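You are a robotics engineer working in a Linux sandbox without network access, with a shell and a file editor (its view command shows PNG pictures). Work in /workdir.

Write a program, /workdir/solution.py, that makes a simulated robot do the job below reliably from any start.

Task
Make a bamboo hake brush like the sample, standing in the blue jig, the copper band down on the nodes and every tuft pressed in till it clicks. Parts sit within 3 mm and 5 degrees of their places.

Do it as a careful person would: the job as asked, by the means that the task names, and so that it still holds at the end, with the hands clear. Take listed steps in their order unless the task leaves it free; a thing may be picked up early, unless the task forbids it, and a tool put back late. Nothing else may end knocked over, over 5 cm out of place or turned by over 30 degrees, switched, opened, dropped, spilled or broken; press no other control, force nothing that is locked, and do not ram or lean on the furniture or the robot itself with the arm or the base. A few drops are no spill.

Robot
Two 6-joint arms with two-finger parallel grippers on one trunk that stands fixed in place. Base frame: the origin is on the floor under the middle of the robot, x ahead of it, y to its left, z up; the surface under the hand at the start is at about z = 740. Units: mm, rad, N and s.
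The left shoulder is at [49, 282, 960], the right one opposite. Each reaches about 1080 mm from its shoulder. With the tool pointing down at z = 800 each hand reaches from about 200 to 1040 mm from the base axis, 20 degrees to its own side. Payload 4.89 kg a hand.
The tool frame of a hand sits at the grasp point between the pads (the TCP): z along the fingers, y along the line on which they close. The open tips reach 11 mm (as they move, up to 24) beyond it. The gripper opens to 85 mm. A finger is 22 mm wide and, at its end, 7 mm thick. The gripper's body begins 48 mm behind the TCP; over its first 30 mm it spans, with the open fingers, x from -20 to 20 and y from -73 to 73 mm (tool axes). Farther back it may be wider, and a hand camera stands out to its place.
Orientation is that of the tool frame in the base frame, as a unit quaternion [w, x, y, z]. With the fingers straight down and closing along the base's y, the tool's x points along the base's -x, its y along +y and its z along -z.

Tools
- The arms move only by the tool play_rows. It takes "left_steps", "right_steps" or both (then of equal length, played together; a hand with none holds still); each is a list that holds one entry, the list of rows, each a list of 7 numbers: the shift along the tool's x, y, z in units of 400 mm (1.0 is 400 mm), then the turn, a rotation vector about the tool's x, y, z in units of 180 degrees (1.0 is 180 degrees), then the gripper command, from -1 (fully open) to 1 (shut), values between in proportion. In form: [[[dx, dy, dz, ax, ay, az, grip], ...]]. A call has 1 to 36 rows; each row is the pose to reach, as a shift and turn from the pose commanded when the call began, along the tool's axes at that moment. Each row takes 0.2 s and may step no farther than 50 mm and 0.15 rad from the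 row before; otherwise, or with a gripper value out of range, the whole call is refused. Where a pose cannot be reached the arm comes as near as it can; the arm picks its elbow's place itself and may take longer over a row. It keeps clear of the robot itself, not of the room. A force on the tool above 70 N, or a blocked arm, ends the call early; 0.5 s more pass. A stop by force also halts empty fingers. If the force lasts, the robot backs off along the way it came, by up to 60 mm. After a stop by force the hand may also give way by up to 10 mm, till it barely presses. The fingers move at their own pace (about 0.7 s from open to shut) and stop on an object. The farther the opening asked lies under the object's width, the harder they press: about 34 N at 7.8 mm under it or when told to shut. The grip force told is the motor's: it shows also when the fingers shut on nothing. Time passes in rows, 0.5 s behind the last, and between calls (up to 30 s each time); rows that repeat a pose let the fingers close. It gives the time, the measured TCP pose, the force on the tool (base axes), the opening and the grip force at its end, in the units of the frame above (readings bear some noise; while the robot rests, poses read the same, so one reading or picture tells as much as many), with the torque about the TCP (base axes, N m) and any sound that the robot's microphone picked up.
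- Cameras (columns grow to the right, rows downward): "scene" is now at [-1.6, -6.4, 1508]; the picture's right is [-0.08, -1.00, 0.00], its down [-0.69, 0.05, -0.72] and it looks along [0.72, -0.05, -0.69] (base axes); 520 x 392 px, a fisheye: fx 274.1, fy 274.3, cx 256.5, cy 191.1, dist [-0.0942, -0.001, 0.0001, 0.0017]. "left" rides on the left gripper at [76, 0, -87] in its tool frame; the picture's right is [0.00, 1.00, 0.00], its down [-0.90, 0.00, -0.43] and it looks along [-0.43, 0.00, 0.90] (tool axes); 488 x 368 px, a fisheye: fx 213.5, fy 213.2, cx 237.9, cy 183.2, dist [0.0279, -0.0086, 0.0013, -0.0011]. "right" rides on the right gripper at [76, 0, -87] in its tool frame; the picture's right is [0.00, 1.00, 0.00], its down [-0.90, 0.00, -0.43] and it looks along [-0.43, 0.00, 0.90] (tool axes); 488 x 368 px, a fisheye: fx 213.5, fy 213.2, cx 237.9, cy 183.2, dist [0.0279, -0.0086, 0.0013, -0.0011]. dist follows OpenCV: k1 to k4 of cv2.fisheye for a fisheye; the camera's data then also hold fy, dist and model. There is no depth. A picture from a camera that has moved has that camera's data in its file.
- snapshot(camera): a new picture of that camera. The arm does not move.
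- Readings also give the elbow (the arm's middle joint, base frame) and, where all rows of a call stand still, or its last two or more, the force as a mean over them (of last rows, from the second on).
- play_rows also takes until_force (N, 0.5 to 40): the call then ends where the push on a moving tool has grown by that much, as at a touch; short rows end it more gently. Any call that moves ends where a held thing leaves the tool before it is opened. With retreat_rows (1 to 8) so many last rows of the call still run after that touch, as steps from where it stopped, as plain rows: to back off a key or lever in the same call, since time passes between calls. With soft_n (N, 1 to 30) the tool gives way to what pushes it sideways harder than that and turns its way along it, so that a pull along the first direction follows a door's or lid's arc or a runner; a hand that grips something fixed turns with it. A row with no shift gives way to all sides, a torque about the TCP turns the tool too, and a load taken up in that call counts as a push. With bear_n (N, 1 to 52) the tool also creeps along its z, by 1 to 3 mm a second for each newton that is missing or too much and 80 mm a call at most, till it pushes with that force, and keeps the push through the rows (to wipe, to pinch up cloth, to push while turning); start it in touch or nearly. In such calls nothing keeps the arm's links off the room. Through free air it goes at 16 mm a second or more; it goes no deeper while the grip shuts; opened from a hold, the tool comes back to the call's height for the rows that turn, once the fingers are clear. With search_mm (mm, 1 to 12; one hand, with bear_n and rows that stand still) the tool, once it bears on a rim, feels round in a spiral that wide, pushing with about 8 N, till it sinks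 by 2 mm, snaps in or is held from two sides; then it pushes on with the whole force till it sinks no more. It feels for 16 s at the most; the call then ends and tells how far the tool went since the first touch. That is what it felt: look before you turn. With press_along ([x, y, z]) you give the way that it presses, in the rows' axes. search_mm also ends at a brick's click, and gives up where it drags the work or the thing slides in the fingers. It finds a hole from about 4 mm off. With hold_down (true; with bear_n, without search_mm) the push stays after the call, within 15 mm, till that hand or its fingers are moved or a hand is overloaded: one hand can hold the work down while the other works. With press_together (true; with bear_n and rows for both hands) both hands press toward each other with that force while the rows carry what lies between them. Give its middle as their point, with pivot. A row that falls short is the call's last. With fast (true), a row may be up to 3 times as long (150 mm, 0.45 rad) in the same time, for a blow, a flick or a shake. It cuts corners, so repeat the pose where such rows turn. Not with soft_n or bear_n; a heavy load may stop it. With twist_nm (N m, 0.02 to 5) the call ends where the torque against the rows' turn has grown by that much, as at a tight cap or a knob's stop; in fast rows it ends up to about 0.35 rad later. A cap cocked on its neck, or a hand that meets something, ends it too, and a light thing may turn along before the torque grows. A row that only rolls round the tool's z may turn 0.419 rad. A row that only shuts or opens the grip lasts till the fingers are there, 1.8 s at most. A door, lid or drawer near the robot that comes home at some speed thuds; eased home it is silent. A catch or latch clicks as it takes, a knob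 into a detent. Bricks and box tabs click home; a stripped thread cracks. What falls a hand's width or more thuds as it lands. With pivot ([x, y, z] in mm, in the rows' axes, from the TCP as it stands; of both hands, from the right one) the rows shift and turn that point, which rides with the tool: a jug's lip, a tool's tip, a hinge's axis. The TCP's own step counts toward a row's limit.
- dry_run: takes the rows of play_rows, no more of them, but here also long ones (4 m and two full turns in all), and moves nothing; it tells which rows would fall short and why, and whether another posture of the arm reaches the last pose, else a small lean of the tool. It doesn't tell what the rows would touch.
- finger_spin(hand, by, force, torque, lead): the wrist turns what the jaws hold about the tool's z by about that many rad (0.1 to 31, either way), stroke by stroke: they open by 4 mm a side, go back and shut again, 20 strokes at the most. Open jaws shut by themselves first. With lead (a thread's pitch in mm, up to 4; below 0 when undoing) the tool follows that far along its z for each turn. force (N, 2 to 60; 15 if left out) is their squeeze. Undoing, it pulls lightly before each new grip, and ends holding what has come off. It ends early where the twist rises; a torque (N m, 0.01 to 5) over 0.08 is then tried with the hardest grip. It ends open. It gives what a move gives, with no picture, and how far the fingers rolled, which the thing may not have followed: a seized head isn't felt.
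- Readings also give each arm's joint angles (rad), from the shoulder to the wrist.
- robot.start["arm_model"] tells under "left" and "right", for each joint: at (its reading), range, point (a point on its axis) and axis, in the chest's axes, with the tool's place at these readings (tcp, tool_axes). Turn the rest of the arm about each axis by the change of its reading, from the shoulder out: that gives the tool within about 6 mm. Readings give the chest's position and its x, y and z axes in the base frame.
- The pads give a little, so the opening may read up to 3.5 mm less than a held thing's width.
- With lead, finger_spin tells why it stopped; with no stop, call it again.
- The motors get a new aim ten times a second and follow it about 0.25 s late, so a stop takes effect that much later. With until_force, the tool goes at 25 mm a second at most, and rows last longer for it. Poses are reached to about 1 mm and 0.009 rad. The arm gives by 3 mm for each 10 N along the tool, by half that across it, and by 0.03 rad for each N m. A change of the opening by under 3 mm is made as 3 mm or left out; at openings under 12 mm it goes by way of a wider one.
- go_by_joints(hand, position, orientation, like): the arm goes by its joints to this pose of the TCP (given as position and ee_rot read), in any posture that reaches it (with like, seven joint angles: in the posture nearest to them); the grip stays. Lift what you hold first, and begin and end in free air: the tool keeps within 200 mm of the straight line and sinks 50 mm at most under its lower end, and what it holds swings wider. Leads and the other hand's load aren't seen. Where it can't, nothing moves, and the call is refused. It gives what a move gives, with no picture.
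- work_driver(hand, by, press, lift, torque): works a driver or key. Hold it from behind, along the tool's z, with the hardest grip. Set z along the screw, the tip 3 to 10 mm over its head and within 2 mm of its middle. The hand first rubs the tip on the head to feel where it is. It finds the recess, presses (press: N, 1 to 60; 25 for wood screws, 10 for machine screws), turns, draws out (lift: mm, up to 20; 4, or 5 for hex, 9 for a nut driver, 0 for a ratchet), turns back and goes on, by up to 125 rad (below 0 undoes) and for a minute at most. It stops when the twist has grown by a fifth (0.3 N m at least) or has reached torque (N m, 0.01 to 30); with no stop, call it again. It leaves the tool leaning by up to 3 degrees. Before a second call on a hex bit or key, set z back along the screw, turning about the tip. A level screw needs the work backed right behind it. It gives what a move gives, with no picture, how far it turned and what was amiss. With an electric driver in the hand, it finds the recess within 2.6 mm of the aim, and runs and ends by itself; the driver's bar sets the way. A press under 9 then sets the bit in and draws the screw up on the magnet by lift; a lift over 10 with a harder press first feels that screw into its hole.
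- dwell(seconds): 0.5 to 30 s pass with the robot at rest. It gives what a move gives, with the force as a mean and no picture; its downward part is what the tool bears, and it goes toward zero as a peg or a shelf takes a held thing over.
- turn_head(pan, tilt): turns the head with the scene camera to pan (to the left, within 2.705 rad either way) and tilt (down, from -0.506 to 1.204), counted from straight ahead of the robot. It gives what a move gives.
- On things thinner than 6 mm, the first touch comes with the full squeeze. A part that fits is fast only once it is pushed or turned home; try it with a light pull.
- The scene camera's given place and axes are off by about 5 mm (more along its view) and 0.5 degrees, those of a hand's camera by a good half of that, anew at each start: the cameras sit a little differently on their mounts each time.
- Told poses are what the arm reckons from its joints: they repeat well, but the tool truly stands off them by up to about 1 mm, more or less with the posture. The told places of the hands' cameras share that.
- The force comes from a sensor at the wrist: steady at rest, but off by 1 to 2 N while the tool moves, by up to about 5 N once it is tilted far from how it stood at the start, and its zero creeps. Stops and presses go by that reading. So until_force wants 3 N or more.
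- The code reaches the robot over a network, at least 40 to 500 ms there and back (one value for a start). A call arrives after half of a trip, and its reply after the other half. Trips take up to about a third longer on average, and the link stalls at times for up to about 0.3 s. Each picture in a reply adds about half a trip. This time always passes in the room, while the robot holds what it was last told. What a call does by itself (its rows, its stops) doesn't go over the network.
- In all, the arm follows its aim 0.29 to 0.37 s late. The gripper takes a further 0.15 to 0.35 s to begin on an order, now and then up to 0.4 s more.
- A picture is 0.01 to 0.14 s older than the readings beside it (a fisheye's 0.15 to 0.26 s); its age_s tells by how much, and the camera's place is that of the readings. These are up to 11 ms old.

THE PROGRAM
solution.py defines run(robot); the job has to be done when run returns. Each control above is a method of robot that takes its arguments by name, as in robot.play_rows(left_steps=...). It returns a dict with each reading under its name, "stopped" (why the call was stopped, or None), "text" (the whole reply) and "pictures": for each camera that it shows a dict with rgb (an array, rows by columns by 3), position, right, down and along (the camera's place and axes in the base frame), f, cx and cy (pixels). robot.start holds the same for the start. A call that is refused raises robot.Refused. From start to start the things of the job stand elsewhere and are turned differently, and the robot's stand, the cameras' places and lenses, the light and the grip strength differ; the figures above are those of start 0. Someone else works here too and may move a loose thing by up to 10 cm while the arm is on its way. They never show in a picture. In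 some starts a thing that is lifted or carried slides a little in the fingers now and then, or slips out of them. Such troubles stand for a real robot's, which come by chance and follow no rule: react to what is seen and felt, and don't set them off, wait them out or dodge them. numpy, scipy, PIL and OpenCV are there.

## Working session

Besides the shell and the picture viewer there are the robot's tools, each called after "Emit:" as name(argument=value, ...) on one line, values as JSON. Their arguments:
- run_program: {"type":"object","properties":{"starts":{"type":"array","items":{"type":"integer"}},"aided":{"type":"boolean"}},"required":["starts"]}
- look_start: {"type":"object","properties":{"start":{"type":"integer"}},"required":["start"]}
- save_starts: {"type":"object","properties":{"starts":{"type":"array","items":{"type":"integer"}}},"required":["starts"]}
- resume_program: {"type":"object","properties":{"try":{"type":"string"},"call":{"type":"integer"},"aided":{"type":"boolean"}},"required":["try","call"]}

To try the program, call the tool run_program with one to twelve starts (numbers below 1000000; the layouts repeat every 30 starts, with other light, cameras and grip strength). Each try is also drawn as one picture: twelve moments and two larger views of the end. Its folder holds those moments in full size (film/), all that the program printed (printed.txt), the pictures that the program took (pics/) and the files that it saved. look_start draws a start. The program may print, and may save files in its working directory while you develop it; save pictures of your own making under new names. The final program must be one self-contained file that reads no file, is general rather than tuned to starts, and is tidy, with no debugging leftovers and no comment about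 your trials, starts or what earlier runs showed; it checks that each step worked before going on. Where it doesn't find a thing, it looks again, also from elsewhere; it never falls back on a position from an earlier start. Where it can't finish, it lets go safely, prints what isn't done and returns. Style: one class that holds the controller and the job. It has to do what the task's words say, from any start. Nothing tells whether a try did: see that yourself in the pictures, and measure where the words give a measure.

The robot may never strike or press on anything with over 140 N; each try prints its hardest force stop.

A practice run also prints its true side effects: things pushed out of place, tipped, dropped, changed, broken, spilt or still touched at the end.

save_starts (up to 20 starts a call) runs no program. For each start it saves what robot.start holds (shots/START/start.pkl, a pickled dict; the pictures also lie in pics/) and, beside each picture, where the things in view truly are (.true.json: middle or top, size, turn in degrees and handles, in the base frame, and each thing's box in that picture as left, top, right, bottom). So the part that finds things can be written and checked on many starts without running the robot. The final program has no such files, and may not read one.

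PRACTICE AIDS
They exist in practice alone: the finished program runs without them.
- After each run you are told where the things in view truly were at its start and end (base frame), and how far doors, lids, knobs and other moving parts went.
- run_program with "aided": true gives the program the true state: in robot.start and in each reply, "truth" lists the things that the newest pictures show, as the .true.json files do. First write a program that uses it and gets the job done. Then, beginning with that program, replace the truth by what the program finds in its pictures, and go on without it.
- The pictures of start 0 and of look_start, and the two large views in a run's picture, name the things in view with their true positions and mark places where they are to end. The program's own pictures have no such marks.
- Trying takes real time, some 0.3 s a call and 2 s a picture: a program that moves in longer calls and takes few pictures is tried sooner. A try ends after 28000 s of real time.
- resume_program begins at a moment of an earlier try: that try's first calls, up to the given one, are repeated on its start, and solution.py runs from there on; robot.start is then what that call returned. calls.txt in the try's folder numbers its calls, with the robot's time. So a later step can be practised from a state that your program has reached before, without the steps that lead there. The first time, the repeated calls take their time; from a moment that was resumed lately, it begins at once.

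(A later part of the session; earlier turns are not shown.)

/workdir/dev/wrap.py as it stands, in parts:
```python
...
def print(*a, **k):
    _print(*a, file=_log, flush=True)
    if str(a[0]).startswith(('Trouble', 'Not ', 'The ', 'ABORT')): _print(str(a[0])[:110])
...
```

```bash
cd /workdir; cat src/e_plan.py src/f_job.py
```

```text
    # ---- Planning ----

    def ground(self, solids):
        """Height maps of the solids: for the fingers at each fit, for the body, and for room."""
        tall = [solid for solid in solids if solid.pose[2, 3] > 60]
        return SimpleNamespace(fingers=[self.height_map(solids, margin) for _, margin in FITS],
                               body=self.height_map(solids, 6),
                               room=np.maximum(self.height_map(solids, 28), self.height_map(tall, 85)))

    def has_room(self, hand, tool, opening, fit, ground):
        reaches, _, wrist = self.posture(hand, tool)
        if opening not in self.skins:
            solids = self.gripper(opening)
            self.skins[opening] = self.skin(solids[:4], 3), self.skin(solids[4:], 9)
        fingers, body = self.skins[opening]
        return (reaches and self.clearance(ground.fingers[fit], apply(tool, fingers)) > 1
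                and self.clearance(ground.body, np.vstack([apply(tool, body), wrist])) > 5)

    def grasps(self, thing, ground, pitches, plain=False):
        """Ways to take the part, easiest first: hand, tool in the part's frame, pitch, opening."""
        kind, part = thing.kind, PARTS[thing.kind]
        level = self.levelled(kind, thing.pose)
        top, middle = self.half_height(kind, level), level[:3, 3]
        standing = top > 20
        if standing and part.solids[0].round:
            lines = [(heading * DEG, part.width) for heading in range(-180, 180, 15)]
        else:
            lines = [(np.arctan2(-sign * level[0, i], sign * level[1, i]), 2 * part.half[i])
                     for i in range(3) for sign in (1, -1)
                     if part.half[i] < 20 and abs(level[2, i]) < 0.5]
        depths = [min(part.depth, 2 * top - 1.5)]
        offsets = (0, 14, -14, 28, -28, 36, -36)
        if standing:
            depths, offsets = [part.depth, max(part.depth - 6, 12)], (0, 5, -5)
        elif kind == 'tuft':
            middle, offsets = apply(level, 10 * UP), (0, 5, -5, 12, -12, 18, -18)

        usual = SEAT_HEADINGS[kind][0] * DEG if standing else heading_of(self.aim())
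        hands = self.hands_for(middle)

        def effort(option):
            hand, (heading, _), pitch, offset, depth, fit = option
            return (8 * hands.index(hand) + abs(wrapped(heading - usual)) / 2 + pitches.index(pitch)
                    + abs(offset) / 4 + (depths[0] - depth) / 2 + 2.5 * fit)

        options = product(hands, lines, pitches, (0,) if plain else offsets, depths, range(len(FITS)))
        for hand, (heading, width), pitch, offset, depth, fit in sorted(options, key=effort):
            tool = downward(heading, pitch * DEG)
            pad = (0, 0, TIP - 10) if standing else (-7 * np.sign(round(tool[2, 0], 3)), 0, TIP - 3)
            position = middle + offset * downward(heading)[:3, 0] - tool[:3, :3] @ pad
            position[2] = level[2, 3] + top - depth - TIP * tool[2, 2] + 11 * abs(tool[2, 0])
            grasp = inv(level) @ placed(tool, position)
            opening = width + 2 * FITS[fit][0]
            if self.has_room(hand, thing.pose @ grasp, opening, fit, ground):
                yield hand, grasp, pitch, opening

    def set_downs(self, thing, hand, grasp, pitch, opening, ground):
        """Transfers that leave the part in an open place on the board, nearest first."""
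        spots = np.array(list(product(range(-140, 141, 20), range(-420, 421, 35), [0])), float)
        spots = spots[self.height_at(ground.room, spots) == 0]
        ranges = norm((spots - thing.pose[:3, 3])[:, :2], axis=1)
        start = heading_of(thing.pose @ grasp)
        headings = sorted(np.arange(-180, 180, 45) * DEG, key=lambda h: abs(wrapped(h - start)))
        outline = CORNERS * PARTS[thing.kind].half
        for spot, heading in product(spots[np.argsort(ranges + 500 * (ranges < 30))[:40]], headings):
            goal = downward(heading, pitch * DEG) @ inv(grasp)
            goal = placed(goal, spot + self.half_height(thing.kind, goal) * UP)
            if ((self.height_at(ground.room, apply(goal, outline)) <= 0).all()
                    and self.has_room(hand, goal @ grasp, opening, 0, ground)):
                yield Transfer(hand, grasp, opening, goal, False)

    def direct(self, thing, seat, ground):
        """A transfer straight into the seat, if there is one."""
        if self.flips_needed(thing.kind, thing.pose):
            return None
        for hand, grasp, _, opening in self.grasps(thing, ground, (0,), plain=True):
            start = heading_of(thing.pose @ grasp)
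            for heading in sorted(SEAT_HEADINGS[thing.kind], key=lambda h: abs(h * DEG - start)):
                goal = placed(downward(heading * DEG) @ inv(grasp), seat[:3, 3])
                if self.posture(hand, goal @ grasp)[0]:
                    return Transfer(hand, grasp, opening, goal, True)
        return None

    def flips(self, thing, now, later):
        """Transfers that bring the part a quarter turn nearer to upright."""
        needed = self.flips_needed(thing.kind, thing.pose)
        grasps = self.grasps(thing, now, (-45, -60, 45, 30, -30, 60)) if needed else ()
        for hand, grasp, pitch, opening in islice(grasps, 30):
            after = pitch - 90 * np.sign(pitch)
            if self.flips_needed(thing.kind, downward(0, after * DEG) @ inv(grasp)) < needed:
                yield from islice(self.set_downs(thing, hand, grasp, after, opening, later), 6)

    def shifts(self, thing, now, later):
        """Transfers that only move the part to an open place."""
        for way in islice(self.grasps(thing, now, (0, 20, -20, 35, -35, 50, -50, 58, -58)), 6):
            yield from islice(self.set_downs(thing, *way, later), 24)

    def route(self, thing, seat, now, later):
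        """The first transfer on a way that ends with the part in its seat, or None."""
        transfer = self.direct(thing, seat, later)
        if transfer:
            return transfer
        for transfer in chain(islice(self.flips(thing, now or later, later), 12),
                              self.shifts(thing, now, later) if now else ()):
            if self.route(thing_at(thing.kind, transfer.goal), seat, None, later):
                return transfer
        return None

    def choose(self, things, seat, coming=()):
        """One of the things and its next transfer; failing that, a neighbour to move away.

        The solids that are coming will stand in the way of all but this transfer.
        """
        def grounds(thing, extra):
            solids = self.fixtures() + self.others(thing)
            now = self.ground(solids)
            return now, self.ground(solids + extra) if extra else now

        maps = [grounds(thing, list(coming)) for thing in things]
        direct = [(thing, self.direct(thing, seat, later)) for thing, (_, later) in zip(things, maps)]
        direct = [(thing, transfer) for thing, transfer in direct if transfer]
        if direct:
            return min(direct, key=lambda pair: distance(pair[0].pose, seat) - 100 * pair[1].opening)
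        for thing, (now, later) in zip(things, maps):
            transfer = self.route(thing, seat, now, later)
            if transfer:
                return thing, transfer
        for thing in things:
            surroundings = box('wood', (*thing.pose[:2, 3], 0), (85, 85, 1))
            for other in sorted(self.loose, key=lambda other: distance(other.pose, thing.pose)):
                if other is not thing and distance(other.pose, thing.pose) < 110:
                    for transfer in self.shifts(other, *grounds(other, [surroundings, *coming])):
                        return other, transfer
        raise RuntimeError(f'no room to take a {things[0].kind}')
    # ---- Getting to know the bench ----

    def shift_board(self, jig):
        """Moves the working hand's idea of the board to a jig seen at this pose."""
        yaw = wrapped(2 * np.arctan2(jig[1, 0], jig[0, 0])) / 2
        self.board[self.hand] = self.board[self.hand] @ frame(jig[:3, 3] - JIG[:3, 3], yaw * UP)

    def find_jig(self):
        for x, y in ((-40, 60), (-40, -120), (-40, 260), (-220, 60), (80, 60), (-220, 300)):
            self.travel(self.camera_over((x, y * SIDES[self.hand], 320), 0), 85)
            views = [self.look()]
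            jigs = self.find('jig', views, self.guesses('jig', views, []), [])
            if jigs:
                self.shift_board(jigs[0].pose)
                self.board = dict.fromkeys(SIDES, self.board[self.hand])
                return
        raise RuntimeError('the jig is nowhere to be seen')

    def calibrate(self):
        """Learns from the jig how the hand's camera sits and where this arm reckons the board."""
        hand, side = self.hand, SIDES[self.hand]
        views = []
        for heading, height in ((90, 290), (90, 172), (0, 172), (-90, 172)):
            self.travel(self.camera_over((0, 0, height), side * heading * DEG), 85)
            views.append(self.look())

        over = placed(self.aim(), (26, 0, 26 + TIP + 9))
        self.travel(over, 0)
        if not self.play(self.path((nudged(over, -20 * UP), 1.6)), touch=4):
            raise RuntimeError('the jig was not felt where it was seen')
        self.shift_board(nudged(JIG, (self.tool()[2, 3] - 26 - SHUT_TIP) * UP))

        def model(view, values):
            return (self.eye(view) @ frame(values[:3], values[3:6] / 100),
                    nudged(JIG, (*values[6:8], 0), values[8] / 100 * UP))

        ways = np.diag([1, 1, 1, 0, 0, 0.01])[[0, 1, 2, 5]]
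        poses = [self.align(self.judge('jig', [JIG], [view], BOARD), JIG, ways) for view in views]
        for _ in range(3):
            matches = [(view, self.match_edges(view, 'jig', pose, BOARD))
                       for view, pose in zip(views, poses)]
            if min(len(match[0]) for _, match in matches) < 80:
                raise RuntimeError("the jig's edges are not clear to see")
            values = self.solve(model, matches, [4, 4, 4, 0.7, 0.7, 0.7, 9, 9, 3], 0.08)
            self.mount[hand] = self.mount[hand] @ frame(values[:3], values[3:6] / 100)
            self.shift_board(model(views[0], values)[1])
            poses = [JIG] * len(views)
        return views

    def look_from(self, x, y, headings=(0, 90, -90)):
        """A wide picture from over this place, if a hand can get there."""
        for hand, heading in product(self.hands_for(np.array([x, y, 0])), headings):
            tool = self.camera_over((x, y, 300), heading * DEG)
            if self.posture(hand, tool)[0]:
                self.use(hand)
                self.travel(tool, 85)
                return [self.look()]
        return []

    def take_stock(self, views, hints=()):
        """Renews the list of loose parts from the pictures; tells whether none is missing."""
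        def lacking(kind):
            return PARTS[kind].count - sum(thing.kind == kind for thing in self.built + self.loose)

        def add(kind, groups):
            found = self.find(kind, views, groups, self.fixtures() + self.others())
            self.loose += found[:lacking(kind)]

        def in_sight(pose, limit):
            return any(norm((self.eye(view) - pose)[:2, 3]) < limit for view in views)

        former = [(thing.kind, thing.pose) for thing in self.loose if in_sight(thing.pose, 150)]
        self.loose = [thing for thing in self.loose if not in_sight(thing.pose, 150)]
        kinds = ('band', 'bar', 'tuft', 'pipe')
        for kind in filter(lacking, kinds):
            add(kind, [[pose] for name, pose in [*former, *RACK_SLOTS, *hints]
                       if name == kind and in_sight(pose, 330)])
        for kind in filter(lacking, kinds):
            add(kind, self.guesses(kind, views, self.fixtures() + self.others()))
        return not any(map(lacking, kinds))

    def search(self, near, hints=(), views=()):
        """Looks from more and more places round this one until every loose part is found."""
        views = list(views)
        places = sorted(product((-270, -140, 50, 200), range(-560, 561, 160)),
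                        key=lambda place: np.hypot(place[0] + 30 - near[0], place[1] - near[1]))
        for place in places:
            new = self.look_from(*place)
            views += new
            if new and len(views) > 1 and self.take_stock(views[-4:], hints):
                return
        raise RuntimeError('a part is nowhere to be seen')

    def survey(self):
        self.find_jig()
        self.unexplored = [box('wood', (0, 0, 0), (900, 1200, 57)),
                           box('wood', (-40, 244, 0), (10, 106, 125))]
        views = []
        for hand, side in SIDES.items():
            self.use(hand)
            views += self.calibrate()[:1]
            views += self.look_from(80, 160 * side, (90 * side, 0)) + self.look_from(-150, 260 * side)
        if not self.take_stock(views):
            self.search((0, 0), views=views)
        self.unexplored = []

    # ---- Handling a part ----

    def look_down_on(self, thing, heading):
        """A close picture from straight above the thing, or from as near to that as is possible."""
        x, y, z = thing.pose[:3, 3]
        top = z + self.half_height(thing.kind, thing.pose)
        for share in (1, 0.6, 0.3, 0):
            tool = self.camera_over((x, y, top + 130), heading, share)
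            if self.posture(self.hand, tool)[0]:
                break
        heights = self.height_map(self.fixtures() + self.others(), 9)
        gap = self.clearance(heights, apply(tool, self.skin(self.gripper(45), 12))) - 11
        self.travel(nudged(tool, max(-gap, 0) * UP), 45)
        return self.look()

    def pick(self, thing, transfer):
        kind, part, grasp = thing.kind, PARTS[thing.kind], transfer.grasp
        self.use(transfer.hand)
        planned = thing.pose
        views = [self.look_down_on(thing, heading_of(planned @ grasp))]
        self.measure(thing, views)
        if distance(thing.pose, planned) > 5 or norm(turn_of(thing.pose @ inv(planned))) > 12 * DEG:
            return False
        self.travel(nudged(thing.pose @ grasp, (part.depth + 14) * UP), transfer.opening)
        views.append(self.look())
        self.measure(thing, views)
        if distance(thing.pose, planned) > 6:
            return False

        tool = thing.pose @ grasp
        over = placed(tool, (*tool[:2, 3], self.aim()[2, 3] - 6))
        if self.play(self.path((over, 5), (tool, 5), (tool, 5)), touch=5):
            raise RuntimeError(f'the fingers met something on their way to the {kind}')
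        miss = apply(inv(self.tool()), tool[:3, 3]) * (1, 0, 1)
        self.set_opening(0)
        width = transfer.opening - 2 * FITS[0][0], transfer.opening - 2 * FITS[-1][0]
        if not width[0] - 4 < self.width() < width[1] + 2:
            self.set_opening(transfer.opening)
            raise RuntimeError(f'the fingers did not close on the {kind}')
        self.loose = [other for other in self.loose if other is not thing]
        self.held = SimpleNamespace(kind=kind, pose=frame(miss) @ inv(grasp), width=self.width(),
                                    opening=transfer.opening)
        return True

    def check_held(self, view):
        """Gives the held part's pose, and notes it if the part has slid in the fingers."""
        kind, tool, eye = self.held.kind, self.tool(), self.eye(view)
        part, expected = PARTS[kind], tool @ self.held.pose
        x, y, z = tool[:3, :3].T
        swing = y / part.half.max()
        arm = expected[:3, 3] - apply(tool, (TIP - 10) * UP)
        ways = np.array([[*z, 0, 0, 0], [*np.cross(swing, arm), *swing], [*x, 0, 0, 0], [*y, 0, 0, 0]])
        around = self.fixtures() + self.others()
        alike = [solid for solid in around if solid.face == KEY_COLOURS[kind]]
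        verdict = self.judge(kind, [expected], [view], around, alike, [KEY_COLOURS[kind]])
        rough = self.align(verdict, expected, ways[:{'tuft': 1, 'pipe': 2}.get(kind, 3)], (3, 1.5, 0.7))
        pose = self.sharpen(kind, expected, rough, [view], around, ways, (3, 1.5, 1.5, 0.7))
        ends = np.outer((-1, 1), part.half * (part.half == part.half.max()))
        seen, due = (self.project(view, eye, apply(option, ends)) for option in (pose, expected))
        self.slide = np.r_[norm(seen - due, axis=1), verdict(rough)[0] / verdict(expected)[0], verdict(pose)[0] / verdict(expected)[0], apply(inv(expected), rough[:3, 3])]
        if norm(seen - due, axis=1).max() < 2.5:
            spreads = (0.2, 0.2, 0.2, 0.3) if part.solids[0].round else (0.3, 0.3, 1, 0.6)
            pose = self.sharpen(kind, expected, expected, [view], around, ways, spreads)
        self.held.pose = inv(tool) @ pose
        return pose

    def hover(self, goal, offset):
        """Holds the part, turned like the goal, at an offset from it; gives a picture and its pose."""
        for _ in range(3):
            self.travel(nudged(goal, offset) @ inv(self.held.pose))
            view = self.look()
            pose = self.check_held(view)
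            if norm(turn_of(pose @ inv(goal))) < 1.2 * DEG:
                break
        return view, pose

    def let_go(self):
        """Eases off whatever the part presses on, opens the fingers and gives the part."""
        held, self.held = self.held, None
        thing = thing_at(held.kind, self.tool() @ held.pose)
        eased = nudged(self.aim(), np.clip(self.force()[2] - 2, 0, 20) / 2 * UP)
        self.play([eased] * 2)
        self.set_opening(held.opening)
        return thing

    def set_down(self, goal):
        _, pose = self.hover(goal, 14 * UP)
        down = nudged(self.aim(), goal[:3, 3] - pose[:3, 3])
        self.play(self.path((nudged(down, 3 * UP), 5), (nudged(down, -6 * UP), 1)), touch=3)
        thing = self.let_go()
        thing.pose = placed(goal, (*thing.pose[:2, 3], goal[2, 3]))
        self.loose.append(thing)

    def target(self, kind, seat, view):
        """Where the seat truly is, going by what the picture shows of the parts under it."""
        pipes = [thing for thing in self.built if thing.kind == 'pipe']
        if kind == 'band':
            place = np.mean([pipe.pose[:3, 3] for pipe in pipes], 0)
        elif kind == 'tuft':
            pipe = min(pipes, key=lambda thing: distance(thing.pose, seat))
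            self.remeasure(pipe, view)
            place = apply(pipe.pose, 60 * UP)
        else:
            base = self.built[0] if self.built else self.jig
            self.remeasure(base, view)
            place = min(apply(base.pose, np.outer(ROW, (0, 1, 0))),
                        key=lambda hole: abs(hole[1] - seat[1, 3]))
        return np.array([*place[:2], seat[2, 3]])

    def remeasure(self, thing, view):
        """Updates where a part stands in the brush; a pipe may lean about its foot."""
        around = self.fixtures(thing) + self.others()
        if self.held:
            around += moved(PARTS[self.held.kind].solids, self.tool() @ self.held.pose)
        ways = self.freedoms(thing.kind, thing.pose)
        if thing.kind == 'pipe':
            ways = np.array([[0.5, 0, 0, 0, 1 / 120, 0], [0, 0.5, 0, -1 / 120, 0, 0]])
        verdict = self.judge(thing.kind, [thing.pose], [view], around)
        pose = self.align(verdict, thing.pose, ways, (1, 0.5))
        thing.pose = self.sharpen(thing.kind, thing.pose, pose, [view], around, ways, [1.2] * len(ways))
        return verdict(thing.pose)[1]

    def insert(self, home):
        """Lowers the part until it is stopped; tells whether the tool is then at its home pose."""
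        def height():
            return self.tool()[2, 3] - home[2, 3]

        joint, rod_like = JOINTS[self.held.kind], PARTS[self.held.kind].solids[0].round
        over = nudged(home, (joint.entry + 3.5) * UP)
        if height() < joint.entry + 3:
            over = nudged(home, max(joint.entry + 3.5, height() + 3) * UP)
            self.play(self.path((placed(over, (*self.aim()[:2, 3], over[2, 3])), 5)))
        mouth, end = nudged(home, (joint.entry - 3) * UP), nudged(home, -9 * UP)
        self.play(self.path((over, 5), (over, 5), (mouth, 1.6), (nudged(home, 4 * UP), 5), (end, 1.6)),
                  touch=4)
        if 2.5 < height() < joint.entry - (1 if rod_like else 6):
            self.play(self.path((end, 2)), touch=8)
        return abs(height()) < joint.leeway

    def press(self, depth, force):
        """Pushes down with up to this force; tells whether there has been a click."""
        before = self.clicks
        self.play(self.path((nudged(self.aim(), -depth * UP), 1.6)), touch=force)
        return self.clicks > before

    def press_top(self, tuft):
        """Presses a tuft home with the shut fingers, which cannot slide down it as a grip can."""
        x, y, z = tuft.pose[:3, 3]
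        over = placed(downward(heading_of(self.aim())), (x, y, z + PARTS['tuft'].half[2] + SHUT_TIP + 8))
        over = over @ frame((3, 0, 0))
        self.play(self.path((placed(self.aim(), (*self.aim()[:2, 3], over[2, 3] + 6)), 14)))
        self.set_opening(0)
        self.play(self.path((over, 5), (over, 5)))
        return self.press(24, 20) or self.press(20, 28)

    def seat(self, goal):
        kind, joint = self.held.kind, JOINTS[self.held.kind]
        half, clicks = PARTS[kind].half[2], self.clicks
        for number, probe in enumerate(PROBES):
            if number % joint.tries == 0:
                beside = (goal @ inv(self.held.pose))[:3, 0] * joint.aside
                view, pose = self.hover(goal, (joint.entry + joint.hover) * UP + beside)
                foot = pose[:3, 3] - half * pose[:3, 2] * np.sign(pose[2, 2])
                shift = self.target(kind, goal, view) - half * UP - foot
                home = placed(self.aim(), self.tool()[:3, 3] + shift)
            if self.insert(nudged(home, home[:3, :2] @ probe * (joint.play, joint.play, 0))):
                break
        else:
            raise RuntimeError(f'the {kind} does not go in')
        fast = kind != 'tuft' or self.clicks > clicks or self.press(13, 17)
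        thing = self.let_go()
        thing.pose = placed(goal, (*thing.pose[:2, 3], goal[2, 3]))
        if not (fast or self.press_top(thing)):
            self.loose.append(thing)
            raise RuntimeError('the tuft does not click')
        self.built.append(thing)

    # ---- The job ----

    def put_aside(self):
        """Sets what the hand holds down in an open place."""
        thing = thing_at(self.held.kind, self.tool() @ self.held.pose)
        level = self.levelled(thing.kind, thing.pose)
        tool = level @ inv(self.held.pose)
        pitch = np.arctan2(tool[2, 0], -tool[2, 2]) / DEG
        ground = self.ground(self.fixtures() + self.others())
        for transfer in self.set_downs(thing, self.hand, inv(self.held.pose), pitch, self.held.opening, ground):
            return self.set_down(transfer.goal)
        raise RuntimeError(f'no open place for the {thing.kind}')

    def persist(self, step, hints=()):
        """Repeats the step until it says that it is done, taking stock anew after any trouble."""
        lost, troubles = None, 0
        for _ in range(20):
            try:
                if self.held:
                    self.put_aside()
                elif lost is not None:
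                    self.search(lost, hints)
                lost = None
                if step():
                    return
            except RuntimeError as trouble:
                print(f'Trouble: {trouble}.')
                lost, troubles = self.tool()[:2, 3], troubles + 1
                if troubles > 5:
                    break
        raise RuntimeError('too much has gone wrong')

    def carry(self, things, seat, coming=()):
        """Makes one transfer; tells whether that has filled the seat."""
        thing, transfer = self.choose(things, seat, coming)
        if not self.pick(thing, transfer):
            return False
        if transfer.final:
            self.seat(transfer.goal)
        else:
            self.set_down(transfer.goal)
        return transfer.final

    def ready_tufts(self):
        """Stands up or moves a tuft that could not be taken once the brush is in the way."""
        seat = SEATS[-1][1]
        ground = self.ground(self.fixtures() + BRUSH)
        awkward = [thing for thing in self.loose
                   if thing.kind == 'tuft' and not self.direct(thing, seat, ground)]
        if awkward:
            self.carry(awkward, seat, BRUSH)
        return not awkward

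    def fill(self, kind, seat):
        things = [thing for thing in self.loose if thing.kind == kind]
        if not things:
            raise RuntimeError(f'no {kind} is known')
        return self.carry(things, seat)

    def inspect(self, things):
        """Looks down on parts that were just put in, and notes how they stand."""
        view = self.look_down_on(things[len(things) // 2], heading_of(self.aim()))
        for thing in things:
            if self.remeasure(thing, view) < 0.8 * LEAST_SHARE[thing.kind]:
                raise RuntimeError(f'a {thing.kind} is not in its place')

    def make_brush(self):
        self.survey()
        self.persist(self.ready_tufts)
        for number, (kind, seat) in enumerate(SEATS):
            self.persist(lambda: self.fill(kind, seat), [(kind, seat)])
            if number in (0, 5):
                self.inspect([thing for thing in self.built if thing.kind == kind])

    def withdraw(self):
        """Lets go of anything still held and takes both hands out of the way."""
        for step in (lambda: self.held and self.put_aside(), self.park):
            try:
                step()
            except RuntimeError as trouble:
                print(f'Trouble: {trouble}.')

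    def run(self):
        try:
            self.make_brush()
            print('The brush is made.')
        except (RuntimeError, self.robot.Refused) as trouble:
            missing = ', '.join(kind for kind, _ in SEATS[len(self.built):])
            print(f'Not finished: {trouble}. Still to be put in: {missing or "nothing"}.')
        self.withdraw()


def run(robot):
    BrushMaker(robot).run()
```

```bash
cd /workdir; cat dev/wrap.py dev/off.py dev/ed.py mk.sh dev/t4.py dev/lay.py dev/t15.py dev/t8.py dev/t11.py dev/t6.py; ls runs | tail -30
```

```text
# ======== practice-only logging wrapper ========
import pickle, time, traceback
np.set_printoptions(suppress=True, precision=2, linewidth=220)
LIMIT = 760
NAMES = {'bar': 'butt bar', 'pipe': 'bamboo pipe', 'band': 'copper band', 'tuft': 'hair tuft'}
_log = open('log.txt', 'w'); _print = print
def print(*a, **k):
    _print(*a, file=_log, flush=True)
    if str(a[0]).startswith(('Trouble', 'Not ', 'The ', 'ABORT')): _print(str(a[0])[:110])
def _d(p): return '%s z%s y%.1f' % (np.round(p[:3, 3], 2), np.round(p[:3, 2], 3), np.rad2deg(np.arctan2(p[1, 1], p[0, 1])))
class Proxy:
    def __init__(s, r, m): s.r, s.m, s.start, s.Refused, s.n = r, m, r.start, r.Refused, 0
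    def play_rows(s, **k):
        s.n += 1; r = s.r.play_rows(**k); s.m.truth = r.get('truth'); h = s.m.hand
        s.m.calls.append((s.n, h, {q: v for q, v in r.items() if q not in ('pictures',)}, k))
        m = s.m
        if r['time'] > LIMIT: raise SystemExit
        if m.held and m.truth:
            c = [t for t in m.truth if NAMES[m.held.kind] in t['name']]; T = frame(r[h + '_position'], Rotation.from_quat(np.roll(r[h + '_ee_rot'], -1)).as_rotvec())
            t = min(c, key=lambda t: norm(t['centre'] - apply(T, m.held.pose[:3, 3]))) if c else None
            if t:
                now = apply(inv(T), np.array(t['centre'])); was = getattr(m.held, 'true', now); m.held.true = now
                if norm(now - was) > 1.6: m.say('    !!SLID', m.held.kind, now - was, 'tilt', t['tilt'], 'w', r[h + '_grip_width'], r[h + '_grip_force'], 'touch' * ('until_force' in k))
        extra = [l for l in r['text'].split('\n') if l.startswith('heard')]
        if extra: s.m.say('   ', extra)
        return r
    def snapshot(s, **k):
        s.n += 1; r = s.r.snapshot(**k); s.m.truth = r.get('truth'); return r
class Dev(BrushMaker):
    def __init__(s, robot):
        s.truth = None; s.calls = []; s.views = []; s.events = []; s.t0 = time.time(); s.tag = ''
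        BrushMaker.__init__(s, Proxy(robot, s))
    def say(s, *a): print('%6.1f #%d' % (s.reading['time'], s.robot.n), *a, flush=True)
    def true(s, kind, pose):
        c = [t for t in (s.truth or []) if NAMES.get(kind, 'jig') in t['name']]
        if not c: return ''
        p = (s.board[s.hand] @ pose)[:3, 3]; t = min(c, key=lambda t: norm(t['centre'] - p))
        return ' | est-true %s yaw %s tilt %s' % (np.round(p - t['centre'], 1), t.get('yaw'), t.get('tilt'))
    def look(s):
        v = BrushMaker.look(s); v.id = len(s.views); h = s.hand
        s.views.append(dict(id=v.id, call=s.robot.n, hand=h, shot=v.lens, reading={q: w for q, w in s.reading.items() if q not in ('pictures', 'arm_model')}, truth=s.truth,
                            held=s.held and dict(vars(s.held)), loose=[(t.kind, t.pose) for t in s.loose], built=[(t.kind, t.pose) for t in s.built], by=traceback.extract_stack()[-2].name, board=s.board[h], mount=s.mount[h]))
        return v
    def calibrate(s):
        r = BrushMaker.calibrate(s); h = s.hand
        s.say('calibrated', h, 'mount', s.mount[h][:3, 3], turn_of(s.mount[h]) / DEG, 'board', s.board[h][:3, 3], turn_of(s.board[h])[2] / DEG, s.true('jig', JIG)); return r
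    def take_stock(s, views, hints=()):
        t = time.process_time(); r = BrushMaker.take_stock(s, views, hints); s.say('stock', r, 'views', [v.id for v in views], 'cpu %.1f' % (time.process_time() - t))
        for q in s.loose: print('        ', q.kind, _d(q.pose), s.true(q.kind, q.pose))
        return r
    def choose(s, *a):
        t = time.process_time(); th, tr = BrushMaker.choose(s, *a); g = th.pose @ tr.grasp; e = tr.goal @ tr.grasp
        s.say('CHOOSE', th.kind, _d(th.pose), tr.hand, 'head %.0f pitch %.0f open %.1f' % (heading_of(g) / DEG, np.arcsin(g[2, 0]) / DEG, tr.opening), 'final' if tr.final else 'to %s head %.0f pitch %.0f' % (_d(tr.goal), heading_of(e) / DEG, np.arcsin(e[2, 0]) / DEG), 'cpu %.1f' % (time.process_time() - t)); return th, tr
    def measure(s, th, views):
        p = th.pose
        try: BrushMaker.measure(s, th, views)
        finally: s.events.append(('measure', th.kind, p, th.pose, [v.id for v in views])); s.say('  measure', [v.id for v in views], 'moved', th.pose[:3, 3] - p[:3, 3], _d(th.pose), s.true(th.kind, th.pose))
    def pick(s, th, tr):
        r = BrushMaker.pick(s, th, tr)
        if r and s.truth:
            T = s.told(s.hand); s.held.true = apply(inv(T), np.array(min([t for t in s.truth if NAMES[th.kind] in t['name']], key=lambda t: norm(t['centre'] - apply(T, s.held.pose[:3, 3])))['centre']))
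        s.say('  picked', r, 'w', s.width(), s.reading[s.hand + '_grip_force'], s.true(th.kind, s.tool() @ s.held.pose) if r else ''); return r
    def check_held(s, v):
        p = s.held.pose; r = BrushMaker.check_held(s, v); q = s.held.pose; s.events.append(('held', s.held.kind, p, q, v.id))
        s.say('  held', v.id, 'px', s.slide, 'shift', q[:3, 3] - p[:3, 3], 'turn', turn_of(q @ inv(p)) / DEG, 'w', s.width(), s.true(s.held.kind, r)); return r
    def remeasure(s, th, v):
        p = th.pose; r = BrushMaker.remeasure(s, th, v); s.events.append(('remeasure', th.kind, p, th.pose, v.id)); e = PARTS[th.kind].half[2] * UP
        s.say('  remeasure', v.id, th.kind, 'share %.2f' % r, 'top', apply(th.pose, e), 'moved', apply(th.pose, e) - apply(p, e), s.true(th.kind, th.pose)); return r
    def insert(s, home):
        s.home = home
        try: return BrushMaker.insert(s, home)
        finally: s.home = None
    def play(s, poses, openings=None, touch=None):
        r = BrushMaker.play(s, poses, openings, touch); home = getattr(s, 'home', None)
        if touch and (s.held or touch > 10): s.say('    touch', touch, r, 'tool', s.tool()[:3, 3] - (home[:3, 3] if home is not None else 0), 'F', s.force(), s.held and s.true(s.held.kind, s.tool() @ s.held.pose))
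        return r
    def let_go(s):
        r = BrushMaker.let_go(s); s.say('  let go', _d(r.pose), s.true(r.kind, r.pose), 'real %.0f' % (time.time() - s.t0)); return r
def run(robot):
    m = Dev(robot)
    try: m.run()
    except SystemExit: print('ABORTED')
    except Exception: traceback.print_exc(file=__import__('sys').stdout)
    m.say('end, real %.0f' % (time.time() - m.t0))
    pickle.dump(dict(views=m.views, events=m.events, calls=m.calls, board=m.board, mount=m.mount), open('log.pkl', 'wb'))
import sys,pickle,json,time,os; sys.path.insert(0,'dev')
import numpy as np, cv2
src=''.join(open('src/'+f).read() for f in sorted(os.listdir('src')) if f.endswith('.py'))
open('dev/core.py','w').write(src)
from core import *
from cam import loadpic, gam
from mont import mont
np.set_printoptions(suppress=True,precision=2,linewidth=200)
a=np.deg2rad(25.5); CAMT=np.eye(4); CAMT[:3,:3]=np.array([[0,1,0],[-np.cos(a),0,-np.sin(a)],[-np.sin(a),0,np.cos(a)]]).T; CAMT[:3,3]=[76.4,0,-87.5]
class Fake:
    def __init__(s): s.start=pickle.load(open('shots/0/start.pkl','rb')); s.shot=None
    def snapshot(s,camera): return {'pictures':{camera:s.shot}}
def maker():
    m=BrushMaker(Fake()); m.reading=dict(m.reading); m.unexplored=[]; return m
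def view(m,hand,shot,width=85,reading=None):
    m.hand=hand; m.robot.shot=shot
    if reading is not None: m.reading=dict(m.reading,**reading)
    else:
        c=np.eye(4); c[:3,:3]=np.c_[shot['right'],shot['down'],shot['along']]; c[:3,3]=shot['position']; t=c@inv(CAMT)
        q=Rotation.from_matrix(t[:3,:3]).as_quat()
        m.reading[hand+'_position']=t[:3,3]; m.reading[hand+'_ee_rot']=[q[3],*q[:3]]; m.reading[hand+'_grip_width']=width
    v=m.look(); v.tool=m.tool(); return v
def start0():
    m=maker()
    m.board={'left':frame((649.9,-15,749)),'right':frame((650.8,-14.6,749))}
    M0={'left':[5.0,-0.73,1.3,0.06,0.1,0.1],'right':[-0.8,0,-4.45,-0.2,-0.23,-0.5]}
    m.mount={h:frame(M0[h][:3],np.array(M0[h][3:])/100) for h in M0}
    return m
def old(m,run,name,width=85):
    return view(m,name.split('_')[1],loadpic(f'runs/00{run}_start0/pics/{name}.png'),width)
def overlay(m,v,solids,scale=2,crop=None,g=.7):
    h,w=v.light.shape; x0,y0,x1,y1=crop or (0,0,w,h)
    im=gam(cv2.resize(v.lens['rgb'][y0:y1,x0:x1],None,fx=scale,fy=scale,interpolation=cv2.INTER_CUBIC),g)
    X,Y=np.meshgrid((np.arange(im.shape[1])+.5)/scale-.5+x0,(np.arange(im.shape[0])+.5)/scale-.5+y0)
    eye=m.eye(v); idx=m.trace(solids,eye[:3,3],m.rays(v,eye,np.stack([X,Y],-1).reshape(-1,2)))[1].reshape(X.shape)
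    e=(idx!=np.roll(idx,1,0))|(idx!=np.roll(idx,1,1)); im[e]=(im[e]*.4+np.array([0,255,255])*.6).astype(np.uint8)
    return im
PAL={'wood':(210,170,110),'table':(130,160,130),'iron':(0,0,255),'walnut':(120,0,160),'copper':(255,120,0),'bamboo':(255,255,0),'red':(255,0,0),'hair':(255,255,255),'hand':(50,50,50)}
def classes(v):
    return np.clip(sum(v.chance[k][...,None]*np.array(PAL[k]) for k in PAL),0,255).astype(np.uint8)
def desc(t):
    p=t.pose if hasattr(t,'pose') else t
    return '%s %s z-axis %s yaw %.1f'%(getattr(t,'kind',''),np.round(p[:3,3],2),np.round(p[:3,2],3),np.rad2deg(np.arctan2(p[1,1],p[0,1])))
import glob
KIND={'walnut butt bar':'bar','bamboo pipe':'pipe','copper band':'band','goat hair tuft':'tuft'}
class Log:
    def __init__(s,run):
        r,_,st=str(run).partition(':'); s.dir=glob.glob('runs/%03d_start%s'%(int(r),st or '*'))[0]; d=pickle.load(open(s.dir+'/log.pkl','rb')); s.__dict__.update(d)
        s.m=maker(); s.m.board=dict(s.board); s.m.mount=dict(s.mount); s.cache={}
    def view(s,i,state=True):
        m,e=s.m,s.views[i]; m.hand=e['hand']; m.reading=dict(m.reading,**e['reading'])
        if i not in s.cache: s.cache[i]=view(m,e['hand'],e['shot'],reading=e['reading']); s.cache[i].id=i
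        if state:
            m.loose=[thing_at(*t) for t in e['loose']]; m.built=[thing_at(*t) for t in e['built']]; m.held=e['held'] and SimpleNamespace(**e['held'])
        return s.cache[i]
def edges(m,v,kind,pose,around,scale=5,pad=14,g=.7,size=None):
    eye=m.eye(v); o=m.project(v,eye,apply(pose,CORNERS*PARTS[kind].half)); c=(o.min(0)+o.max(0))/2
    hw=np.array(size)/2 if size else (o.max(0)-o.min(0))/2+pad
    x0,y0=np.maximum(c-hw,0).astype(int); x1,y1=np.minimum((x0,y0)+2*hw,v.light.shape[::-1]).astype(int)
    im=gam(cv2.resize(v.lens['rgb'][y0:y1,x0:x1],None,fx=scale,fy=scale,interpolation=cv2.INTER_CUBIC),g).copy()
    P,px,n,w=m.match_edges(v,kind,pose,around); pr=m.project(v,eye,apply(pose,P))
    f=lambda p:tuple(np.int32(np.round(((p-(x0,y0))+.5)*scale-.5)).tolist())
    for a,b in zip(pr,px): cv2.line(im,f(a),f(b),(255,0,0),1); cv2.circle(im,f(a),1,(0,255,255),-1)
    cv2.putText(im,str(getattr(v,'id','')),(3,14),0,.5,(255,255,255))
    return im
import re,sys
def sub(p,a,b,n=1):
    s=open('src/'+p).read(); assert s.count(a)>=1,(p,a); assert n!=1 or s.count(a)==1,(p,a,s.count(a)); open('src/'+p,'w').write(s.replace(a,b))
def method(p,name,text):
    s=open('src/'+p).read(); m=re.search(r'(    @staticmethod\n)?    def %s\(.*?\n(?=\n    (?:def |@|# ----)|\n\ndef |\n*\Z)'%name,s,re.S); assert m,name
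    open('src/'+p,'w').write(s[:m.start()]+text.strip('\n')+'\n'+s[m.end():] if text else s[:m.start()]+s[m.end()+1:])
#!/bin/sh
cd /workdir
if [ "$1" = final ]; then cat src/*.py > solution.py; else cat src/*.py dev/wrap.py > solution.py; fi
python3 -m py_compile solution.py && wc -l solution.py
from off import *
from col import things
for s in range(30):
    m=maker(); T=things(s); B=[t for t in T if 'sample' in t['name']][0]['centre']; J=np.array([B[0]-120,B[1]+305,749.])
    m.board={h:frame(J) for h in SIDES}; m.hand='right'; m.aims['right']=m.board['right']@m.camera_over((-60,-330,300),0)
    for t in T:
        k={'walnut butt bar':'bar','bamboo pipe':'pipe','copper band':'band','goat hair tuft':'tuft'}.get(t['name'])
        if not k: continue
        p=np.array(t['centre'])-J
        if k in('bar','band'): R=frame(turn=(t['yaw']-90)*DEG*UP)
        elif t.get('tilt',0)>45: R=frame(turn=t['yaw']*DEG*UP)@frame(turn=(np.pi/2,0,0)); p[2]=6.8
        else: R=np.eye(4); p[2]+=.5*(k=='tuft')
        if k=='band': p[2]=7.5
        m.loose.append(thing_at(k,placed(R,p)))
    out=[]; t0=time.time()
    def carry(things,seat,extra=()):
        th,tr=m.choose(things,seat,extra); g=th.pose@tr.grasp; e=tr.goal@tr.grasp; m.hand=tr.hand; m.aims[tr.hand]=m.board[tr.hand]@e
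        out.append('%s%s%.0f/%.0f/%.0f'%(th.kind[:3],tr.hand[0].upper(),heading_of(g)/DEG,np.arcsin(g[2,0])/DEG,tr.opening)+('' if tr.final else '>(%.0f,%.0f,%.0f)%.0f/%.0f'%(*tr.goal[:3,3],heading_of(e)/DEG,np.arcsin(e[2,0])/DEG)))
        th.pose=tr.goal
        if tr.final: m.loose=[x for x in m.loose if x is not th]; m.built.append(th)
        return tr.final
    m.carry=carry
    try:
        for i in range(9):
            if m.ready_tufts(): break
        for k,seat in SEATS:
            for i in range(6):
                if m.fill(k,seat): break
    except RuntimeError as e: out.append('FAIL '+str(e))
    print(s,'%.1fs'%(time.time()-t0),' '.join(o for o in out if o!='pipL-90/0/29'))
from off import *
from col import things
def layout(s):
    m=maker(); T=things(s); B=[t for t in T if 'sample' in t['name']][0]['centre']; J=np.array([B[0]-120,B[1]+305,749.])
    m.board={h:frame(J) for h in SIDES}; m.hand='right'; m.aims['right']=m.board['right']@m.camera_over((-60,-330,300),0)
    for t in T:
        k={'walnut butt bar':'bar','bamboo pipe':'pipe','copper band':'band','goat hair tuft':'tuft'}.get(t['name'])
        if not k: continue
        p=np.array(t['centre'])-J
        if k in('bar','band'): R=frame(turn=(t['yaw']-90)*DEG*UP)
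        elif t.get('tilt',0)>45: R=frame(turn=t['yaw']*DEG*UP)@frame(turn=(np.pi/2,0,0)); p[2]=6.8
        else: R=np.eye(4); p[2]+=.5*(k=='tuft')
        if k=='band': p[2]=7.5
        m.loose.append(thing_at(k,placed(R,p)))
    return m
from off import *
L=Log(sys.argv[1]); a,b=map(int,sys.argv[2:4]); prev={}
for n,h,r,k in L.calls:
    T=frame(r[h+'_position'],Rotation.from_quat(np.roll(r[h+'_ee_rot'],-1)).as_rotvec())
    if a<=n<=b:
        R=np.array(k[h+'_steps'][0]); last=R[-1]; want=prev[h]@frame(last[:3]*400,last[3:6]*np.pi)
        print(n,h,'t',r['time'],len(R),'at',T[:3,3],'head %.0f pitch %.0f'%(heading_of(T)/DEG,np.arcsin(T[2,0])/DEG),'err',T[:3,3]-want[:3,3],turn_of(T@inv(want))/DEG,'J',r[h+'_joint angles'],[l[:260] for l in r['text'].split('\n') if not l.startswith(('left','right','time','chest','head'))])
    prev[h]=T
from off import *
for run in sys.argv[1:]:
    L=Log(run); m=L.m; last=None
    for e in L.views:
        if e['by']!='hover': last=None; continue
        if last: continue
        last=1
        v=L.view(e['id']); p0=m.held.pose.copy(); k=m.held.kind; foot=lambda p:apply(p,-PARTS[k].half[2]*UP)
        m.check_held(v); q=m.held.pose; print(run,e['id'],k,'px',m.slide,'foot err',foot(q)-foot(p0),'swing %.2f'%(turn_of(q@inv(p0))[1]/DEG))
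from off import *
ims=[]
for a in sys.argv[1:]:
    r,ids=a.split('='); L=Log(r); m=L.m
    for i in map(int,ids.split(',')):
        v=L.view(i); k=m.held.kind; pose=m.tool()@m.held.pose
        around=m.fixtures()+m.others()
        eye=m.eye(v); o=m.project(v,eye,pose[:3,3][None])[0].astype(int); crop=(o[0]-35,o[1]-45,o[0]+35,o[1]+45)
        a1=gam(cv2.resize(v.lens['rgb'][crop[1]:crop[3],crop[0]:crop[2]],None,fx=4,fy=4,interpolation=cv2.INTER_CUBIC),.8)
        a2=overlay(m,v,moved(PARTS[k].solids,pose)+m.fingers_in(v),4,crop)
        a3=cv2.resize(classes(v)[crop[1]:crop[3],crop[0]:crop[2]],None,fx=4,fy=4,interpolation=cv2.INTER_NEAREST)
        cv2.putText(a1,f'{r} {i}',(3,14),0,.5,(255,255,255))
        ims.append(np.vstack([a1,a2,a3]))
cv2.imwrite('v/a.png',np.hstack(ims)[...,::-1])
from off import *
L=Log(sys.argv[1]); ims=[]
for i in map(int,sys.argv[2:]):
    v=L.view(i); ims+=[gam(v.lens['rgb'],.8),classes(v)]
cv2.imwrite('v/a.png',np.vstack([np.hstack(ims[k:k+4]) for k in range(0,len(ims),4)])[...,::-1])
002_start1
004_start0
005_start0
006_start0
007_start0
008_start0
009_start0
010_start3
011_start1
011_start10
011_start7
012_start3
013_start0
013_start11
013_start12
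013_start13
013_start14
013_start15
013_start16
013_start3
013_start4
013_start5
013_start6
013_start9
```

```bash
cd /workdir; ls shots/0 shots/0/pics; python3 - <<'E'
import cv2,numpy as np,glob
ims=[]
for s in range(0,12):
    f=glob.glob(f'shots/{s}/pics/*scene.png')[0]; im=cv2.imread(f); cv2.putText(im,str(s),(5,20),0,.7,(255,255,255),2); ims.append(im)
cv2.imwrite('v/a.png',np.vstack([np.hstack(ims[k:k+3]) for k in range(0,12,3)]))
E
cat shots/0/pics/*scene.true.json | python3 -c "
import json,sys
d=json.load(sys.stdin)
for t in (d if isinstance(d,list) else d.get('things',d)): print(t)
" | cut -c1-220
```

```text
shots/0:
pics
start.pkl

shots/0/pics:
000_left.json
000_left.png
000_left.true.json
000_right.json
000_right.png
000_right.true.json
000_scene.json
000_scene.png
000_scene.true.json
{'name': 'walnut butt bar', 'centre': [794.0, -99.0, 763.0], 'size': [92.0, 24.0, 28.0], 'yaw': -153.0, 'tilt': 0, 'foot_top_z': [749.0, 777.0], 'box': [259, 177, 277, 197]}
{'name': 'bamboo pipe', 'centre': [610.0, 325.0, 813.0], 'size': [16.0, 16.0, 120.0], 'yaw': -90.0, 'tilt': 0, 'foot_top_z': [753.0, 873.0], 'box': [147, 205, 157, 225]}
{'name': 'bamboo pipe', 'centre': [610.0, 277.0, 813.0], 'size': [16.0, 16.0, 120.0], 'yaw': -90.0, 'tilt': 0, 'foot_top_z': [753.0, 873.0], 'box': [160, 203, 170, 226]}
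{'name': 'bamboo pipe', 'centre': [610.0, 229.0, 813.0], 'size': [16.0, 16.0, 120.0], 'yaw': -90.0, 'tilt': 0, 'foot_top_z': [753.0, 873.0], 'box': [173, 204, 182, 225]}
{'name': 'bamboo pipe', 'centre': [610.0, 181.0, 813.0], 'size': [16.0, 16.0, 120.0], 'yaw': -90.0, 'tilt': 0, 'foot_top_z': [753.0, 873.0], 'box': [187, 204, 196, 225]}
{'name': 'bamboo pipe', 'centre': [610.0, 133.0, 813.0], 'size': [16.0, 16.0, 120.0], 'yaw': -90.0, 'tilt': 0, 'foot_top_z': [753.0, 873.0], 'box': [201, 203, 209, 224]}
{'name': 'copper band', 'centre': [714.0, -192.0, 756.0], 'size': [90.0, 23.0, 15.0], 'yaw': -139.0, 'tilt': 0, 'foot_top_z': [749.0, 764.0], 'box': [284, 193, 305, 210]}
{'name': 'goat hair tuft', 'centre': [570.0, -348.0, 773.0], 'size': [15.0, 15.0, 49.0], 'yaw': 123.0, 'tilt': 0, 'foot_top_z': [749.0, 798.0]}
{'name': 'goat hair tuft', 'centre': [527.0, -37.0, 773.0], 'size': [15.0, 15.0, 49.0], 'yaw': -169.0, 'tilt': 0, 'foot_top_z': [749.0, 798.0]}
{'name': 'goat hair tuft', 'centre': [523.0, -74.0, 773.0], 'size': [15.0, 15.0, 49.0], 'yaw': -157.0, 'tilt': 0, 'foot_top_z': [749.0, 798.0]}
{'name': 'goat hair tuft', 'centre': [606.0, -410.0, 756.0], 'size': [15.0, 15.0, 49.0], 'yaw': -10.0, 'tilt': 88, 'foot_top_z': [746.0, 765.0]}
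{'name': 'goat hair tuft', 'centre': [587.0, -419.0, 773.0], 'size': [15.0, 15.0, 49.0], 'yaw': 93.0, 'tilt': 0, 'foot_top_z': [749.0, 798.0]}
{'name': 'bamboo sample brush', 'centre': [770.0, -320.0, 835.0], 'size': [92.0, 24.0, 164.0], 'yaw': -90.0, 'tilt': 0, 'foot_top_z': [753.0, 917.0], 'box': [310, 157, 335, 190]}
{'name': 'iron brush jig', 'centre': [650.0, -15.0, 762.0], 'size': [150.0, 80.0, 26.0], 'yaw': -90.0, 'tilt': 0, 'foot_top_z': [749.0, 775.0], 'box': [228, 204, 271, 227]}
{'name': 'brush parts board', 'centre': [650.0, -15.0, 758.0], 'size': [900.0, 340.0, 37.0], 'yaw': -90.0, 'tilt': 0, 'foot_top_z': [740.0, 777.0], 'box': [123, 182, 377, 260]}
{'name': 'yellow painting smock', 'centre': [689.0, 582.0, 772.0], 'corners': [[572.0, 535.0, 748.0], [645.0, 484.0, 742.0], [789.0, 653.0, 744.0], [741.0, 683.0, 743.0]], 'top_z': 851.0, 'own_corners': [[684.0, 661.0, 7
```

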